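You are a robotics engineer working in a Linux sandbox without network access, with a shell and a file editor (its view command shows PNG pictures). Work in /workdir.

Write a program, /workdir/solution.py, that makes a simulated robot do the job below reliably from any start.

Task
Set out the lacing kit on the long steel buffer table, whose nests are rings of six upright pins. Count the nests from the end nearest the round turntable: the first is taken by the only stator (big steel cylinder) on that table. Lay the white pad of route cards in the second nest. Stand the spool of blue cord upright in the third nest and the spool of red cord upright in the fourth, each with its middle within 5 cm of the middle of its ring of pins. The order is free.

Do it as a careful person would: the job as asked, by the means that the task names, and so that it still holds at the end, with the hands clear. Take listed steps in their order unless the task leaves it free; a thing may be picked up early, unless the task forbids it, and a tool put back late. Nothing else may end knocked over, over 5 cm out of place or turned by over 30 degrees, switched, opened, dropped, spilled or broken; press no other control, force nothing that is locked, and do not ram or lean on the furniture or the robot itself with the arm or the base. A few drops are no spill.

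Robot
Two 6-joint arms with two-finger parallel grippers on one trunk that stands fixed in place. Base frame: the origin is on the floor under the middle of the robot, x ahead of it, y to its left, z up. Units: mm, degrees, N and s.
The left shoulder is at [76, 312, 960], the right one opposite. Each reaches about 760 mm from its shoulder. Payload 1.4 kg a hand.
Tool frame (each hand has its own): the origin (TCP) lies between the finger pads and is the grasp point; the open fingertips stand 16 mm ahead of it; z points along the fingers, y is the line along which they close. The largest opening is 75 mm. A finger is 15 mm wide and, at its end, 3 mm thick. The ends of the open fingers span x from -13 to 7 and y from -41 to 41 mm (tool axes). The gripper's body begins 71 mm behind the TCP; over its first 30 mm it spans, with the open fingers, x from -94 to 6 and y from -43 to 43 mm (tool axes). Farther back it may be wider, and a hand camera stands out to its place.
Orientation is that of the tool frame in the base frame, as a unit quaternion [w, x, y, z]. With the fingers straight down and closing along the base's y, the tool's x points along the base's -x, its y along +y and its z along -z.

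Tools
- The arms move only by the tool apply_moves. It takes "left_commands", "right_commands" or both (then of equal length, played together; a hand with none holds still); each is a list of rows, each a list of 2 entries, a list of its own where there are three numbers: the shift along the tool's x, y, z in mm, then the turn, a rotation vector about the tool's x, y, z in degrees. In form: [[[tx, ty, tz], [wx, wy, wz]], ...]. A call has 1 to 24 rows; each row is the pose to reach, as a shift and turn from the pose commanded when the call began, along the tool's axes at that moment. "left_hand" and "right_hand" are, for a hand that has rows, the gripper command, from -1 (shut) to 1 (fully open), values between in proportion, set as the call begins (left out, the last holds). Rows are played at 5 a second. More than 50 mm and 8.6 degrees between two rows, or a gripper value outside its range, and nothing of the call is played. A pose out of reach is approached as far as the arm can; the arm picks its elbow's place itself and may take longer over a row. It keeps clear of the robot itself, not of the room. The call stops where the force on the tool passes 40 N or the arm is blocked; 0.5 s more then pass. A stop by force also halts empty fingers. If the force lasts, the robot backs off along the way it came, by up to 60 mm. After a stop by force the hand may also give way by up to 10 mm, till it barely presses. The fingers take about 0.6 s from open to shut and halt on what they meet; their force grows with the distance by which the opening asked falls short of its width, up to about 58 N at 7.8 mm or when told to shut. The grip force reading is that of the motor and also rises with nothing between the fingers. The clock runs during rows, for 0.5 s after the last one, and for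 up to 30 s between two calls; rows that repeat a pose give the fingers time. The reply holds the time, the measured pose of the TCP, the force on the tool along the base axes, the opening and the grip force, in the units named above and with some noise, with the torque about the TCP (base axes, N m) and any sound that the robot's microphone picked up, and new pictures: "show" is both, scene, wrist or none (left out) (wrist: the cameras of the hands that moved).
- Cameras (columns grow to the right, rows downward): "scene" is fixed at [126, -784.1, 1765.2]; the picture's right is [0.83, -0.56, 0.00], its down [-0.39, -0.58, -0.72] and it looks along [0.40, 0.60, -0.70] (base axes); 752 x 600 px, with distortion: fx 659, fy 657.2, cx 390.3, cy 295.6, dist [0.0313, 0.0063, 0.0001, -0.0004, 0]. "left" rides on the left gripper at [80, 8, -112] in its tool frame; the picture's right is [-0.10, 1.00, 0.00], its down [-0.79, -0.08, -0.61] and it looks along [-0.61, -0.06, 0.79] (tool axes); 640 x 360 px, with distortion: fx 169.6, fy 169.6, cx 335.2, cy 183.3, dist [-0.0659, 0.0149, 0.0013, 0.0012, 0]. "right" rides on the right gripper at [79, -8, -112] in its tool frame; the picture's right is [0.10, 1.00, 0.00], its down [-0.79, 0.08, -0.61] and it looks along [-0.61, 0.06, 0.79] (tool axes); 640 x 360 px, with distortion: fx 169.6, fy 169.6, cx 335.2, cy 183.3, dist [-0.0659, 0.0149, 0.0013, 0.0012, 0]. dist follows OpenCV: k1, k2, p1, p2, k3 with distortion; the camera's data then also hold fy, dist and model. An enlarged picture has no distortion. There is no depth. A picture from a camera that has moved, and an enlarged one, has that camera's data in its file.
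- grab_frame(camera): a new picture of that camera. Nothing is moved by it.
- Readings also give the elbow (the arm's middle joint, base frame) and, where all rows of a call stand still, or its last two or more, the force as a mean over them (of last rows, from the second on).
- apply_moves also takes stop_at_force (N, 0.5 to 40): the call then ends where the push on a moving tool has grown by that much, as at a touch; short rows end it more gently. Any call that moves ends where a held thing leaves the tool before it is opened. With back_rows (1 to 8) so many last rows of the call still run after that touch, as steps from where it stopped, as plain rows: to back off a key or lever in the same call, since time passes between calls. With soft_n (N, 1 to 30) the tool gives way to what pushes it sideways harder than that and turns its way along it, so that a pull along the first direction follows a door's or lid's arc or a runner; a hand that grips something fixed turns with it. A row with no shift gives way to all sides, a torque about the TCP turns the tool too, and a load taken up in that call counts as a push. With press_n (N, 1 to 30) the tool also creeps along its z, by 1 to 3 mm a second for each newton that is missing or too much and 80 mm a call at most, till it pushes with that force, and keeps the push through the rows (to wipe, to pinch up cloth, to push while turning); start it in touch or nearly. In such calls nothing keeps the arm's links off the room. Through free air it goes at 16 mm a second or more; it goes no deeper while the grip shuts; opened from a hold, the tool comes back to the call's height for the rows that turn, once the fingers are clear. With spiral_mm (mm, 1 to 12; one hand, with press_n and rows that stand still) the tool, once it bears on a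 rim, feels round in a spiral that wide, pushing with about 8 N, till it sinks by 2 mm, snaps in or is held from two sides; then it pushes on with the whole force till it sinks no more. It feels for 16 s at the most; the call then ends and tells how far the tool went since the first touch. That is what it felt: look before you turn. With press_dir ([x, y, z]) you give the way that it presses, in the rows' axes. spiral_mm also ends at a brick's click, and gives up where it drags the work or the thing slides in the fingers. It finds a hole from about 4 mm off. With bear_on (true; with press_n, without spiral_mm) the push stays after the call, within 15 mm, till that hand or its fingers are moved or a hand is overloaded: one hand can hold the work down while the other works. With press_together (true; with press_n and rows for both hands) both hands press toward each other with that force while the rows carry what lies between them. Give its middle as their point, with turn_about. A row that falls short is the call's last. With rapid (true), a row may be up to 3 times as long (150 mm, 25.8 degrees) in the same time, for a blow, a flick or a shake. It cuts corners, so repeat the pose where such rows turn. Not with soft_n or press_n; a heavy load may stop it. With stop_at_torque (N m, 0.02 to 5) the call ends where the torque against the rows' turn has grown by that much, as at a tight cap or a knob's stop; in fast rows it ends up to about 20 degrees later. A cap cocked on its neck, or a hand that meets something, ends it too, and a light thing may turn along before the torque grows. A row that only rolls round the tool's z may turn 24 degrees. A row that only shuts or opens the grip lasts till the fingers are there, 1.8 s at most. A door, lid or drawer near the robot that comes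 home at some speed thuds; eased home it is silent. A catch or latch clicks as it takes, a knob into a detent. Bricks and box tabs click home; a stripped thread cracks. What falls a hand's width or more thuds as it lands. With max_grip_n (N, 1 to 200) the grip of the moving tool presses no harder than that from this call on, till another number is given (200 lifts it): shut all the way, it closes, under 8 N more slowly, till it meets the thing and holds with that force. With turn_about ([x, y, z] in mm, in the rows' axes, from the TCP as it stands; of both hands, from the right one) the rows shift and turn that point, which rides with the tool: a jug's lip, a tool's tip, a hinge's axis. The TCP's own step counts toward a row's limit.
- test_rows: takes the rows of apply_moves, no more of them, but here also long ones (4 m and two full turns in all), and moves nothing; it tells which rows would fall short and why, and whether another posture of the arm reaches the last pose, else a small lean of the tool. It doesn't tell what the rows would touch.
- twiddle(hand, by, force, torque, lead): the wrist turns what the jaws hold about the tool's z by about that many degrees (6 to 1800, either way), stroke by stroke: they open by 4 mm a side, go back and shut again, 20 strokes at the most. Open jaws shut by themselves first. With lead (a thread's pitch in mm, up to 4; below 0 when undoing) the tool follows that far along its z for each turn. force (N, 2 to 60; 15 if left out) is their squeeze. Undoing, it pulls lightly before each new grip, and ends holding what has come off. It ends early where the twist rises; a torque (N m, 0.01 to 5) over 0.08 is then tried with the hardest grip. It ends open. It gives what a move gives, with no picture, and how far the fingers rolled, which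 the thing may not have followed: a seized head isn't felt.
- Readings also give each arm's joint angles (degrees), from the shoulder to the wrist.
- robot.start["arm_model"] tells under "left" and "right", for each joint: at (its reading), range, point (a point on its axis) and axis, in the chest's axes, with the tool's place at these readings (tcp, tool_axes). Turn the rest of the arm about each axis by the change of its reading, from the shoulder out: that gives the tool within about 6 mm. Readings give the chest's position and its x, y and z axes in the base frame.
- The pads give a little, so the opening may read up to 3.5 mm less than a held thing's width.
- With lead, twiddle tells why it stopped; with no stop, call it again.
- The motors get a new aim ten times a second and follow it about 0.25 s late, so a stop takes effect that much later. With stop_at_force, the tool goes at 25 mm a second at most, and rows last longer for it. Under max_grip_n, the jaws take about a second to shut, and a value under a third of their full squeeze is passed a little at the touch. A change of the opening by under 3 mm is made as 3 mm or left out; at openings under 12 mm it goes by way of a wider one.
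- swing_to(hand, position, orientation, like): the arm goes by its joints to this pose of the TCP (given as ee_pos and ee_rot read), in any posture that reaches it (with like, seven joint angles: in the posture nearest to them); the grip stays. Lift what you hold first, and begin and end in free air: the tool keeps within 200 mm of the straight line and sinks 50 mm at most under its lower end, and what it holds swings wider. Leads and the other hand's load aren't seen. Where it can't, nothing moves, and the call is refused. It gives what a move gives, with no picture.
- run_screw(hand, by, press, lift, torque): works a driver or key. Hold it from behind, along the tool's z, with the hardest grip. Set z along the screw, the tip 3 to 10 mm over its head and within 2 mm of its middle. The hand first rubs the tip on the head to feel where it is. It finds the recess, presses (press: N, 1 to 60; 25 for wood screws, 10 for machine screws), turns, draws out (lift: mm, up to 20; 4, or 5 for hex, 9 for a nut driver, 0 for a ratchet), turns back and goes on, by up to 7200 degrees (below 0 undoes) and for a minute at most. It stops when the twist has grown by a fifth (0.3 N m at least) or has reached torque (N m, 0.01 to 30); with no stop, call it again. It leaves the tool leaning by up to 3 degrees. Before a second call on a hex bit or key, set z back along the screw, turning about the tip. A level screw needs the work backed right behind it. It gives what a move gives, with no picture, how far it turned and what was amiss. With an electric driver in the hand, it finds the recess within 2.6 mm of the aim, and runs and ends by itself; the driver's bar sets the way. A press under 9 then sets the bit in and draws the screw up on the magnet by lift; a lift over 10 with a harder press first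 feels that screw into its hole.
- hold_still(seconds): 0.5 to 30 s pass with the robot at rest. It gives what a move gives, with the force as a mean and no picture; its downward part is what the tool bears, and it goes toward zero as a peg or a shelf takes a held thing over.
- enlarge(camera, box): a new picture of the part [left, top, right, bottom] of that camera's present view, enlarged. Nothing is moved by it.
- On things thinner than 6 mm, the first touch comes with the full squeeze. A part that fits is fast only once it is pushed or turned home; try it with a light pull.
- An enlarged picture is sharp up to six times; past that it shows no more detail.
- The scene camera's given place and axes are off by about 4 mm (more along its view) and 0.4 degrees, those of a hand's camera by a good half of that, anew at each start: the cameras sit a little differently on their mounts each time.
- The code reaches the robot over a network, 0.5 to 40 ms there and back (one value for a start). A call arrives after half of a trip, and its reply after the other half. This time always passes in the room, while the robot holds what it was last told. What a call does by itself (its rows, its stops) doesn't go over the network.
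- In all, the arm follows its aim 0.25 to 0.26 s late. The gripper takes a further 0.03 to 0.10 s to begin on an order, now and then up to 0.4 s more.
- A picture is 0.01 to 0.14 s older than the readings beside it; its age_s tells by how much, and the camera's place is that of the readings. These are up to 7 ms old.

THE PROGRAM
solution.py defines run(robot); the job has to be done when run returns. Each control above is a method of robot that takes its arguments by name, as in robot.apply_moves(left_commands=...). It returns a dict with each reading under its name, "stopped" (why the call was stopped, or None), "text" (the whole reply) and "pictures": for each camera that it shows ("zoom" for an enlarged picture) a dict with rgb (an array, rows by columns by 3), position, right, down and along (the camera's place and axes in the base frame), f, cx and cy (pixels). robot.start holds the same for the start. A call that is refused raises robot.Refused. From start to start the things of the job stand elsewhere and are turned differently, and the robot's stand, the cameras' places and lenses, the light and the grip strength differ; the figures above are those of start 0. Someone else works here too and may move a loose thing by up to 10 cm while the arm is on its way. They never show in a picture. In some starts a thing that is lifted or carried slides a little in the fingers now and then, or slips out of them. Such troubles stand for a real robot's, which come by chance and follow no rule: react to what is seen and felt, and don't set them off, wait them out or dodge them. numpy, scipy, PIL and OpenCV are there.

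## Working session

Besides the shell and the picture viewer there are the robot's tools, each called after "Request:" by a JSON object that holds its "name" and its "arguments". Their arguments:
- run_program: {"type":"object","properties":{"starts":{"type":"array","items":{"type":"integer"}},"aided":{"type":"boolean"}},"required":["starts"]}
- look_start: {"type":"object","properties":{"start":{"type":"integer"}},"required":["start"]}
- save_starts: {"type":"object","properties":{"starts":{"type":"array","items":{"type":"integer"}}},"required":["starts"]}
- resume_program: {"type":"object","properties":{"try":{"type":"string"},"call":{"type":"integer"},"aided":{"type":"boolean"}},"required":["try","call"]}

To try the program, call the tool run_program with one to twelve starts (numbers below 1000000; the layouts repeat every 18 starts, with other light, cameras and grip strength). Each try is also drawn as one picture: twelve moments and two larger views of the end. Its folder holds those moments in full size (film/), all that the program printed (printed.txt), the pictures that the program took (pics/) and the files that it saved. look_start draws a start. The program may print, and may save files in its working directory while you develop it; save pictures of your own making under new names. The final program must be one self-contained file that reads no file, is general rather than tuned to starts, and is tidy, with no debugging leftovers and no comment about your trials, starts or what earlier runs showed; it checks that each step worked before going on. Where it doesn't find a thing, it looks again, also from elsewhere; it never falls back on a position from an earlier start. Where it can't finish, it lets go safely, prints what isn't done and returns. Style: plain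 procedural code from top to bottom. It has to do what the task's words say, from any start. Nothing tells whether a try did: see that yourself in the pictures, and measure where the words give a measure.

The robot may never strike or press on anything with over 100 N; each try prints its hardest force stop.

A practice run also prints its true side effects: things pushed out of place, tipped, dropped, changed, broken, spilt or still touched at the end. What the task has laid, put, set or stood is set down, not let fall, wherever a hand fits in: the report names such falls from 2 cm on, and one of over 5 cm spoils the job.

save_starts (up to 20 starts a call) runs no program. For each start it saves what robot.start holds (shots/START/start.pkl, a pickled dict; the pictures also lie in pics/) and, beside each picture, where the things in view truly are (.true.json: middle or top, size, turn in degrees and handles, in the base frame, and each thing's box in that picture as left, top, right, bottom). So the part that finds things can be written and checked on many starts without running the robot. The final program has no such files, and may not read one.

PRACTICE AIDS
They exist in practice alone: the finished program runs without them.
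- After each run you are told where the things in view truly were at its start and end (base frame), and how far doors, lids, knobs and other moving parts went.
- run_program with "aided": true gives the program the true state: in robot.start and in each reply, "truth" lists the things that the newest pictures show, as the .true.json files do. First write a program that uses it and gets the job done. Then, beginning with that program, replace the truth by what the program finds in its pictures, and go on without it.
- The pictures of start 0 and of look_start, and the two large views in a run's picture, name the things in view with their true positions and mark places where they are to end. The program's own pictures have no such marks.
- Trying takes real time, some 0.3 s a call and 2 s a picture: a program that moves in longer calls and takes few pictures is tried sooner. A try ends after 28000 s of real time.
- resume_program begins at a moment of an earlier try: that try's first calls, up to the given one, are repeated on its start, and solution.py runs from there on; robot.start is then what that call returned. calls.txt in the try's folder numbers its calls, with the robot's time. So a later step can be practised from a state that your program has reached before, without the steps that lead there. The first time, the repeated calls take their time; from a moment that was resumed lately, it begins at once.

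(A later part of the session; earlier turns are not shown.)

Request:
{"name": "run_program", "arguments": {"starts": [78,79,80,81,82,83]}}

```text
start 78: the program ran to its end; ended at 231 s after 121 calls; force stops 0; side effects: none; picture: runs/046_start78/film.png
truly, at the start (base frame, mm): lacing cord spool middle [584.0, -192.0, 1039.0], turned 120.0 degrees; buffer table fourth nest top [532.0, -500.0, 1000.0], turned 90.0 degrees; lacing cord spool middle [566.0, 138.0, 1039.0], turned 176.0 degrees; buffer table third nest top [532.0, -195.0, 1000.0], turned 90.0 degrees; pad of route cards middle [530.0, 350.0, 1210.0], turned 90.0 degrees; buffer table second nest top [532.0, 110.0, 1000.0], turned 90.0 degrees; stator middle [532.0, 415.0, 1152.0], turned 78.0 degrees; lacing cord spool middle [532.0, -695.0, 1039.0], turned 90.0 degrees
truly, at the end (base frame, mm): lacing cord spool middle [537.0, -499.0, 1039.0], turned 115.0 degrees; buffer table fourth nest top [532.0, -500.0, 1000.0], turned 90.0 degrees; lacing cord spool middle [534.0, -193.0, 1039.0], turned 123.0 degrees; buffer table third nest top [532.0, -195.0, 1000.0], turned 90.0 degrees; pad of route cards middle [537.0, 104.0, 1005.0], turned 42.0 degrees; buffer table second nest top [532.0, 110.0, 1000.0], turned 90.0 degrees; stator middle [532.0, 415.0, 1152.0], turned 78.0 degrees; lacing cord spool middle [532.0, -695.0, 1039.0], turned 90.0 degrees
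The right hand takes the red spool from [ 587. -198.] to [ 534. -506.]
The left hand takes the blue spool from [570. 132.] to [476. 128.]
The right hand takes the blue spool from [480. 127.] to [ 535. -201.]
The left hand takes the pad from [ 536.  344. 1210.]
FAKE 32
The pad has turned between the fingers
The red spool is in nest 4
The blue spool is in nest 3
The pad is in nest 2

start 79: the program ran to its end; ended at 190 s after 103 calls; force stops 0; side effects: none; picture: runs/046_start79/film.png
truly, at the start (base frame, mm): lacing cord spool middle [577.0, -162.0, 1039.0], turned 8.0 degrees; buffer table fourth nest top [532.0, -500.0, 1000.0], turned 90.0 degrees; lacing cord spool middle [501.0, 51.0, 1039.0], turned 50.0 degrees; pad of route cards middle [530.0, 350.0, 1210.0], turned 90.0 degrees; buffer table second nest top [532.0, 110.0, 1000.0], turned 90.0 degrees; stator middle [532.0, 415.0, 1152.0], turned 78.0 degrees
truly, at the end (base frame, mm): lacing cord spool middle [537.0, -504.0, 1039.0], turned -37.0 degrees; buffer table fourth nest top [532.0, -500.0, 1000.0], turned 90.0 degrees; lacing cord spool middle [538.0, -196.0, 1039.0], turned 35.0 degrees; buffer table third nest top [532.0, -195.0, 1000.0], turned 90.0 degrees; pad of route cards middle [529.0, 98.0, 1005.0], turned 43.0 degrees; buffer table second nest top [532.0, 110.0, 1000.0], turned 90.0 degrees; stator middle [532.0, 415.0, 1152.0], turned 78.0 degrees; lacing cord spool middle [532.0, -769.0, 1039.0], turned 90.0 degrees
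The right hand takes the red spool from [ 576. -161.] to [ 530. -500.]
The right hand takes the blue spool from [502.  53.] to [ 531. -195.]
The blue spool isn't where it was
The right hand takes the blue spool from [506. 134.] to [ 531. -195.]
The left hand takes the pad from [ 533.  350. 1210.]
FAKE 32
The pad has turned between the fingers
The red spool is in nest 4
The blue spool is in nest 3
The pad is in nest 2

start 80: the program ran to its end; ended at 231 s after 126 calls; force stops 0; side effects: none; picture: runs/046_start80/film.png
truly, at the start (base frame, mm): lacing cord spool middle [458.0, -220.0, 1039.0], turned -23.0 degrees; buffer table fourth nest top [532.0, -500.0, 1000.0], turned 90.0 degrees; lacing cord spool middle [563.0, 92.0, 1039.0], turned 127.0 degrees; buffer table third nest top [532.0, -195.0, 1000.0], turned 90.0 degrees; pad of route cards middle [530.0, 350.0, 1210.0], turned 90.0 degrees; buffer table second nest top [532.0, 110.0, 1000.0], turned 90.0 degrees; stator middle [532.0, 415.0, 1152.0], turned 78.0 degrees
truly, at the end (base frame, mm): lacing cord spool middle [536.0, -503.0, 1039.0], turned -65.0 degrees; buffer table fourth nest top [532.0, -500.0, 1000.0], turned 90.0 degrees; lacing cord spool middle [536.0, -195.0, 1039.0], turned 98.0 degrees; buffer table third nest top [532.0, -195.0, 1000.0], turned 90.0 degrees; pad of route cards middle [533.0, 109.0, 1005.0], turned 33.0 degrees; buffer table second nest top [532.0, 110.0, 1000.0], turned 90.0 degrees; stator middle [532.0, 415.0, 1152.0], turned 78.0 degrees
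The right hand takes the red spool from [ 458. -223.] to [ 532. -504.]
The left hand takes the blue spool from [563.  88.] to [470. 131.]
The right hand takes the blue spool from [474. 130.] to [ 531. -199.]
The left hand takes the pad from [ 529.  347. 1210.]
FAKE 22
The pad has turned between the fingers
The red spool is in nest 4
The blue spool is in nest 3
The pad is in nest 2

start 81: the program ran to its end; ended at 181 s after 91 calls; force stops 0; side effects: none; picture: runs/046_start81/film.png
truly, at the start (base frame, mm): lacing cord spool middle [520.0, -224.0, 1039.0], turned -77.0 degrees; buffer table fourth nest top [482.0, -500.0, 1000.0], turned 90.0 degrees; lacing cord spool middle [447.0, 135.0, 1039.0], turned -30.0 degrees; buffer table third nest top [482.0, -195.0, 1000.0], turned 90.0 degrees; pad of route cards middle [480.0, 350.0, 1210.0], turned 90.0 degrees; buffer table second nest top [482.0, 110.0, 1000.0], turned 90.0 degrees; stator middle [482.0, 415.0, 1152.0], turned 78.0 degrees
truly, at the end (base frame, mm): lacing cord spool middle [487.0, -500.0, 1039.0], turned -98.0 degrees; buffer table fourth nest top [482.0, -500.0, 1000.0], turned 90.0 degrees; lacing cord spool middle [488.0, -194.0, 1039.0], turned -52.0 degrees; buffer table third nest top [482.0, -195.0, 1000.0], turned 90.0 degrees; pad of route cards middle [498.0, 90.0, 1005.0], turned 44.0 degrees; buffer table second nest top [482.0, 110.0, 1000.0], turned 90.0 degrees; stator middle [482.0, 415.0, 1152.0], turned 78.0 degrees; lacing cord spool middle [540.0, -805.0, 1039.0], turned 90.0 degrees
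The right hand takes the red spool from [ 524. -228.] to [ 484. -504.]
The right hand takes the blue spool from [454. 131.] to [ 487. -199.]
The left hand takes the pad from [ 486.  346. 1210.]
FAKE 12
The pad has turned between the fingers
The red spool is in nest 4
The blue spool is in nest 3
The pad is in nest 2

start 82: the program ran to its end; ended at 192 s after 98 calls; force stops 0; side effects: none; picture: runs/046_start82/film.png
truly, at the start (base frame, mm): lacing cord spool middle [529.0, -210.0, 1039.0], turned 149.0 degrees; buffer table fourth nest top [532.0, -500.0, 1000.0], turned 90.0 degrees; lacing cord spool middle [472.0, 158.0, 1039.0], turned -57.0 degrees; buffer table third nest top [532.0, -195.0, 1000.0], turned 90.0 degrees; pad of route cards middle [530.0, 350.0, 1210.0], turned 90.0 degrees; buffer table second nest top [532.0, 110.0, 1000.0], turned 90.0 degrees; stator middle [532.0, 415.0, 1152.0], turned 78.0 degrees
truly, at the end (base frame, mm): lacing cord spool middle [538.0, -503.0, 1039.0], turned 109.0 degrees; buffer table fourth nest top [532.0, -500.0, 1000.0], turned 90.0 degrees; lacing cord spool middle [539.0, -194.0, 1039.0], turned -92.0 degrees; buffer table third nest top [532.0, -195.0, 1000.0], turned 90.0 degrees; pad of route cards middle [540.0, 99.0, 1005.0], turned 46.0 degrees; buffer table second nest top [532.0, 110.0, 1000.0], turned 90.0 degrees; stator middle [532.0, 415.0, 1152.0], turned 78.0 degrees; lacing cord spool middle [532.0, -724.0, 1039.0], turned 90.0 degrees
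The right hand takes the red spool from [ 534. -210.] to [ 535. -500.]
The right hand takes the blue spool from [478. 159.] to [ 537. -195.]
The left hand takes the pad from [ 537.  350. 1210.]
FAKE 22
The pad has turned between the fingers
The red spool is in nest 4
The blue spool is in nest 3
The pad is in nest 2

start 83: the program ran to its end; ended at 227 s after 116 calls; force stops 0; side effects: none; picture: runs/046_start83/film.png
truly, at the start (base frame, mm): lacing cord spool middle [502.0, -248.0, 1039.0], turned -117.0 degrees; buffer table fourth nest top [482.0, -500.0, 1000.0], turned 90.0 degrees; lacing cord spool middle [542.0, 108.0, 1039.0], turned 87.0 degrees; buffer table third nest top [482.0, -195.0, 1000.0], turned 90.0 degrees; pad of route cards middle [480.0, 350.0, 1210.0], turned 90.0 degrees; buffer table second nest top [482.0, 110.0, 1000.0], turned 90.0 degrees; stator middle [482.0, 415.0, 1152.0], turned 78.0 degrees; lacing cord spool middle [426.0, -805.0, 1039.0], turned 90.0 degrees
truly, at the end (base frame, mm): lacing cord spool middle [485.0, -502.0, 1039.0], turned -173.0 degrees; buffer table fourth nest top [482.0, -500.0, 1000.0], turned 90.0 degrees; lacing cord spool middle [491.0, -193.0, 1039.0], turned 43.0 degrees; buffer table third nest top [482.0, -195.0, 1000.0], turned 90.0 degrees; pad of route cards middle [486.0, 103.0, 1005.0], turned 44.0 degrees; buffer table second nest top [482.0, 110.0, 1000.0], turned 90.0 degrees; stator middle [482.0, 415.0, 1152.0], turned 78.0 degrees; lacing cord spool middle [426.0, -805.0, 1039.0], turned 90.0 degrees
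The right hand takes the red spool from [ 509. -247.] to [ 489. -499.]
The left hand takes the blue spool from [549. 109.] to [469.  90.]
The right hand takes the blue spool from [475.  86.] to [ 489. -194.]
The left hand takes the pad from [ 487.  351. 1209.]
FAKE 32
The pad has turned between the fingers
The red spool is in nest 4
The blue spool is in nest 3
The pad is in nest 2
```

```bash
cd /workdir; grep -c "SETTLE" runs/046*/log.txt | tr '\n' ' '; for s in 78 81; do sed -n '/FAKE/,$p' runs/046_start$s/log.txt | tr -s ' ' | cut -c1-130 | head -28; done; grep -h "carrying_pose\|check_spool\|plan_route z 1[01]" runs/046_start7[89]/log.txt | tr -s ' ' | cut -c1-100 | head -40
```

```text
runs/046_start78/log.txt:0 runs/046_start79/log.txt:0 runs/046_start80/log.txt:0 runs/046_start81/log.txt:0 runs/046_start82/log.txt:0 runs/046_start83/log.txt:0 FAKE 32
 . follow left True go [ 0.5 -0.6 25.7 0.2 -0.3 -0.2] miss [ 0.7 -0.2 -7.7 -0.1 1.6 -0. ] slack 27
 . follow left True go [-0.7 0.2 7.7 0.1 -1.6 0. ] miss [ 1.3 0.9 -6.1 -0.1 1.1 0.1] slack 27
 . follow left True go [-1.3 -0.9 6.1 0.1 -1.1 -0.1] miss [ 0.9 0.2 -5.2 -0.1 0.9 0.1] slack 27
 . follow left True go [-0.9 -0.2 5.2 0.1 -0.9 -0.1] miss [ 1.1 1. -2.6 0. 0.4 0.2] slack 27
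 . lay_pad at call 99
 . plan_route z 1209 1168 ends -28 21 least -16
 . follow left True go [ -17.7 -213. -86.4 1.9 52.4 -64.1] miss [-2.4 -0.3 9.8 -0.5 -1.8 -0.5] slack 13
 . view023 . hand_view left True tool [ 472.6 75.2 1156.6] off [ 3.6 -10.8 -4.3] tw [-1.2 1.2 0.5] w 8.7
 . follow left True go [ 6.8 -0.5 -39.9 0.2 1.2 -0.3] miss [ 2.7 0.4 -0.5 0.2 0.6 0.6] slack 23
 . lower_till_it_bears at [ 486.5 73.4 1107.4] low 35.4 w 8.7
 . view024 . hand_view left True tool [ 487.2 73.4 1107.8] off [ 4.5 -10.7 -4. ] tw [-1.1 1.2 0.4] w 8.7
The pad has turned between the fingers
 . follow left True go [-7.6 1.2 8.9 0.9 2.9 -0.4] miss [-3.4 1.4 -2.9 0.1 0.3 -0.1] slack 24
 . lay_pad at call 107
 . plan_route z 1233 1177 ends 1 22 least 6
 . follow left True go [ 0.1 13.5 36.6 20.3 -15.3 -0.7] miss [-4.7 0.7 -9.8 1.1 2.2 -0.2] slack 16
 . view025 . hand_view left True tool [ 470.5 91.5 1140. ] off [ 3.4 -11.3 -5.5] tw [-1.3 1.2 1. ] w 8.7
 . follow left True go [ 5.6 -1. -18.4 -1.7 -1.8 0.6] miss [ -0.5 0.3 -12.2 0.9 2.6 -0.1] slack 25
 . follow left True go [ 0.5 -0.3 12.2 -0.9 -2.6 0.1] miss [-0.4 0.2 -5.4 0.4 1.3 -0.1] slack 25
 . lower_till_it_bears at [ 482.4 87.4 1072.9] low -5.1 w 8.7
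 . view026 . hand_view left True tool [ 483.3 88. 1073.3] off [ 4.4 -10.1 -5.3] tw [-1. 1.2 0.8] w 8.7
 . follow left True go [-40.3 55.8 -36.7 1.2 1.9 0.1] miss [-1.3 -0.6 -5.1 0.2 0.8 0.2] slack 47
 . follow left True go [-15.6 8.9 78.5 -0.2 -0.9 -0.2] miss [ 0.2 1.1 -6.3 0.2 1.1 0. ] slack 30
 . view027 . hand_view left True tool [ 426. 152.6 1104.6] off [ 4. -10.4 -4.8] tw [-1.2 1. 0.7] w 31.8
 . find pad [ 541. 99.6 1004.3] tilt 0 yaw 42 rel [ 5.1 -4.5 4.3]
 . plan_route z 1113 1122 ends 47 118 least 49
 . follow left True go [-156.2 323.3 24.9 51.3 -14.1 19. ] miss [-2.3 0.8 2. -0.2 0.2 -0.1] slack 45
FAKE 12
 . follow left True go [-0.5 -0.3 27.1 -0. -0.4 0. ] miss [ 0.5 0.3 -8. -0. 1.4 -0.1] slack 27
 . follow left True go [-0.5 -0.3 8. 0. -1.4 0.1] miss [ 0.6 0.4 -5.7 0.1 1.2 -0.1] slack 27
 . follow left True go [-0.6 -0.4 5.7 -0.1 -1.2 0.1] miss [ 0.7 0.2 -1.3 -0. 0.8 -0. ] slack 27
 . lay_pad at call 67
 . plan_route z 1279 1215 ends -23 36 least -10
 . follow left True go [ -19.1 -204.4 -79.7 17.3 52.6 -56.6] miss [-3.1 3.2 5.7 -0.3 -0.5 0.2] slack 12
 . view017 . hand_view left True tool [ 429.6 86.6 1158.8] off [ 4.5 -5.9 -1.3] tw [-1.7 -0.1 1.8] w 8.6
 . follow left True go [ 2.8 -3.6 -35.9 -0.5 0.7 -0. ] miss [ 1.7 -0.1 -3.3 0.8 0.5 0.1] slack 22
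 . lower_till_it_bears at [ 442.3 79.5 1091.1] low 12.4 w 8.6
 . view018 . hand_view left True tool [ 443.1 79.7 1090.5] off [ 4.7 -5.7 -2.1] tw [-1.8 -0.4 1.9] w 8.6
The pad has turned between the fingers
 . follow left True go [-10.6 3.2 32.5 0.8 3.6 -0.2] miss [ -8.8 3.3 -14.1 1. 3.2 -0.2] slack 22
 . lay_pad at call 76
 . plan_route z 1231 1156 ends 3 26 least 9
 . follow left True go [ 9.1 0.5 47.2 8.7 -8.7 -3.6] miss [-2. 1.4 -3.1 0.2 0.7 -0.1] slack 9
 . view019 . hand_view left True tool [ 430.8 88.3 1154.3] off [ 4.5 -6.1 -1.5] tw [-1.9 -0.4 1.7] w 8.6
 . follow left True go [ 2. -1.2 -27.6 -0.2 -0.8 -0.2] miss [ 0.6 1.1 -5.4 0.5 1.6 0.3] slack 19
 . follow left True go [-0.6 -1.1 5.4 -0.5 -1.6 -0.3] miss [ 0.7 -0.4 -3.7 0.2 0.8 0.2] slack 19
 . lower_till_it_bears at [ 438.7 83.4 1079.5] low -4.2 w 8.6
 . view020 . hand_view left True tool [ 438.9 83.6 1079.2] off [ 4.6 -5.4 -2. ] tw [-1.8 -0.5 1.6] w 8.6
 . follow left True go [-41.4 62.8 -42.8 1.2 1.8 -0.3] miss [ 2.4 0.7 -3.5 0.5 0.4 0. ] slack 41
 . follow left True go [-18.4 6.2 77.9 -0.5 -0.4 -0. ] miss [-0.9 1.2 -5.2 0.5 0.6 -0.1] slack 24
 . view021 . hand_view left True tool [ 380.3 154.3 1106.4] off [ 3.8 -6.4 -1.3] tw [-1.9 -0.8 1.9] w 31.7
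 . find pad [ 510. 86.2 1004.9] tilt 0 yaw 43 rel [ 21.5 -19.9 4.9]
 . plan_route z 1114 1122 ends 48 107 least 49
 . follow left True go [-138.8 352.1 21.1 47.2 -13.3 28. ] miss [-2.6 0.3 1.2 -0.2 0.2 0. ] slack 43
 . find red [ 488.3 -503.8 999.3] tilt 0 yaw -0 rel [ 3.9 -0.1 -0.7]
 . plan_route z 1001 1079 ends 11 73 least 16
 . plan_route z 1150 1142 ends 73 30 least 30
 . carrying_pose relief 4.4 tilt 4.5
 . carrying_pose relief 3.0 tilt 3.3
 . plan_route z 1159 1155 ends 10 55 least 14
 . check_spool True flange [-16. -0.5 -7.5] [ 528.3 -505.3 1078.7] tilt 1 yaw -3
 . check_spool True flange [-16.7 -1. -6.9] [ 533.8 -508.4 1008.8] tilt 2 yaw -0
 . plan_route z 1123 1127 ends 41 118 least 43
 . plan_route z 1147 1140 ends 59 45 least 45
 . carrying_pose relief 3.0 tilt 3.3
 . carrying_pose relief 3.0 tilt 2.8
 . plan_route z 1138 1142 ends 45 31 least 31
 . check_spool True flange [-11.1 0. -9.3] [ 483.1 131.6 1075.6] tilt 4 yaw 7
 . check_spool True flange [-12. -0.1 -9.2] [ 475.1 127.8 1013.3] tilt 1 yaw 8
 . plan_route z 1133 1131 ends 52 118 least 51
 . plan_route z 1132 1132 ends 119 49 least 49
 . carrying_pose relief 5.8 tilt 5.8
 . carrying_pose relief 3.0 tilt 1.1
 . plan_route z 1178 1167 ends 16 30 least 20
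 . check_spool True flange [-14.9 0.2 -7.9] [ 534.2 -195.7 1087.5] tilt 3 yaw -66
 . check_spool True flange [-14.2 0.5 -12.2] [ 537.8 -198. 1011.5] tilt 1 yaw -68
 . plan_route z 1129 1129 ends 47 118 least 45
 . plan_route z 1184 1240 ends 116 62 least 60
 . plan_route z 1113 1122 ends 47 118 least 49
 . plan_route z 1147 1143 ends 72 28 least 28
 . carrying_pose relief 7.2 tilt 7.5
 . carrying_pose relief 3.0 tilt 2.8
 . plan_route z 1158 1169 ends 14 13 least 13
 . check_spool True flange [ -7.2 -1.6 -11.7] [ 523.6 -490.2 1081.1] tilt 2 yaw -45
 . check_spool True flange [ -7.8 -1.8 -11. ] [ 531.9 -498.5 1007.3] tilt 2 yaw -45
 . plan_route z 1135 1133 ends 55 118 least 56
 . plan_route z 1136 1141 ends 120 50 least 50
 . plan_route z 1139 1135 ends 55 32 least 32
 . carrying_pose relief 8.6 tilt 8.2
 . carrying_pose relief 3.0 tilt 2.3
 . plan_route z 1173 1168 ends 10 48 least 15
 . check_spool True flange [-16. 0.4 -11.2] [ 525.5 -191.4 1092.7] tilt 4 yaw -14
 . check_spool True flange [-16. 0.3 -11.4] [ 531.4 -193.5 1020.5] tilt 1 yaw -14
 . plan_route z 1118 1124 ends 34 118 least 36
 . plan_route z 1195 1245 ends 80 61 least 44
```

```bash
cd /workdir; ls; cat build.sh; wc -l src/*.py
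```

```text
build.sh
d1.py
d2.py
d3.py
d4.py
d5.py
d6.py
devlib.py
drop.py
drop2.py
hv.pkl
mkres.py
mont.py
o1.txt
o2.txt
off.py
pada.pkl
padb.pkl
padc0.pkl
padc1.pkl
pade0.pkl
pade1.pkl
pics
rows.pkl
runs
shots
solution.py
src
src_bak1
src_bak2
src_bak3
src_bak4
src_bak5
src_bak6
start0
t1.py
t10.py
t11.py
t12.py
t13.py
t14.py
t15.py
t16.py
t17.py
t18.py
t19.py
t2.py
t20.py
t21.py
t22.py
t23.py
t24.py
t25.py
t26.py
t27.py
t28.py
t29.py
t3.py
t30.py
t31.py
t32.py
t33.py
t34.py
t35.py
t36.py
t37.py
t38.py
t39.py
t4.py
t40.py
t41.py
t42.py
t43.py
t44.py
t45.py
t46.py
t47.py
t48.py
t49.py
t5.py
t50.py
t51.py
t52.py
t53.py
t54.py
t55.py
t6.py
t7.py
t8.py
t9.py
tables.pkl
turn.py
x1.py
#!/bin/sh
cd /workdir; cat src/a_base.py src/b_arm.py src/c_task.py > src/main.py
if [ "$1" = final ]; then cp src/main.py solution.py; else cat src/main.py src/dbg.py > solution.py; fi
   577 src/a_base.py
   363 src/b_arm.py
   612 src/c_task.py
    59 src/core0.py
    77 src/dbg.py
    31 src/e1.py
    62 src/e2.py
    61 src/e3.py
    18 src/e4.py
    20 src/e5.py
    18 src/e6.py
   163 src/k1.py
  1552 src/main.py
   286 src/v1.py
    37 src/v2.py
  3936 total
```

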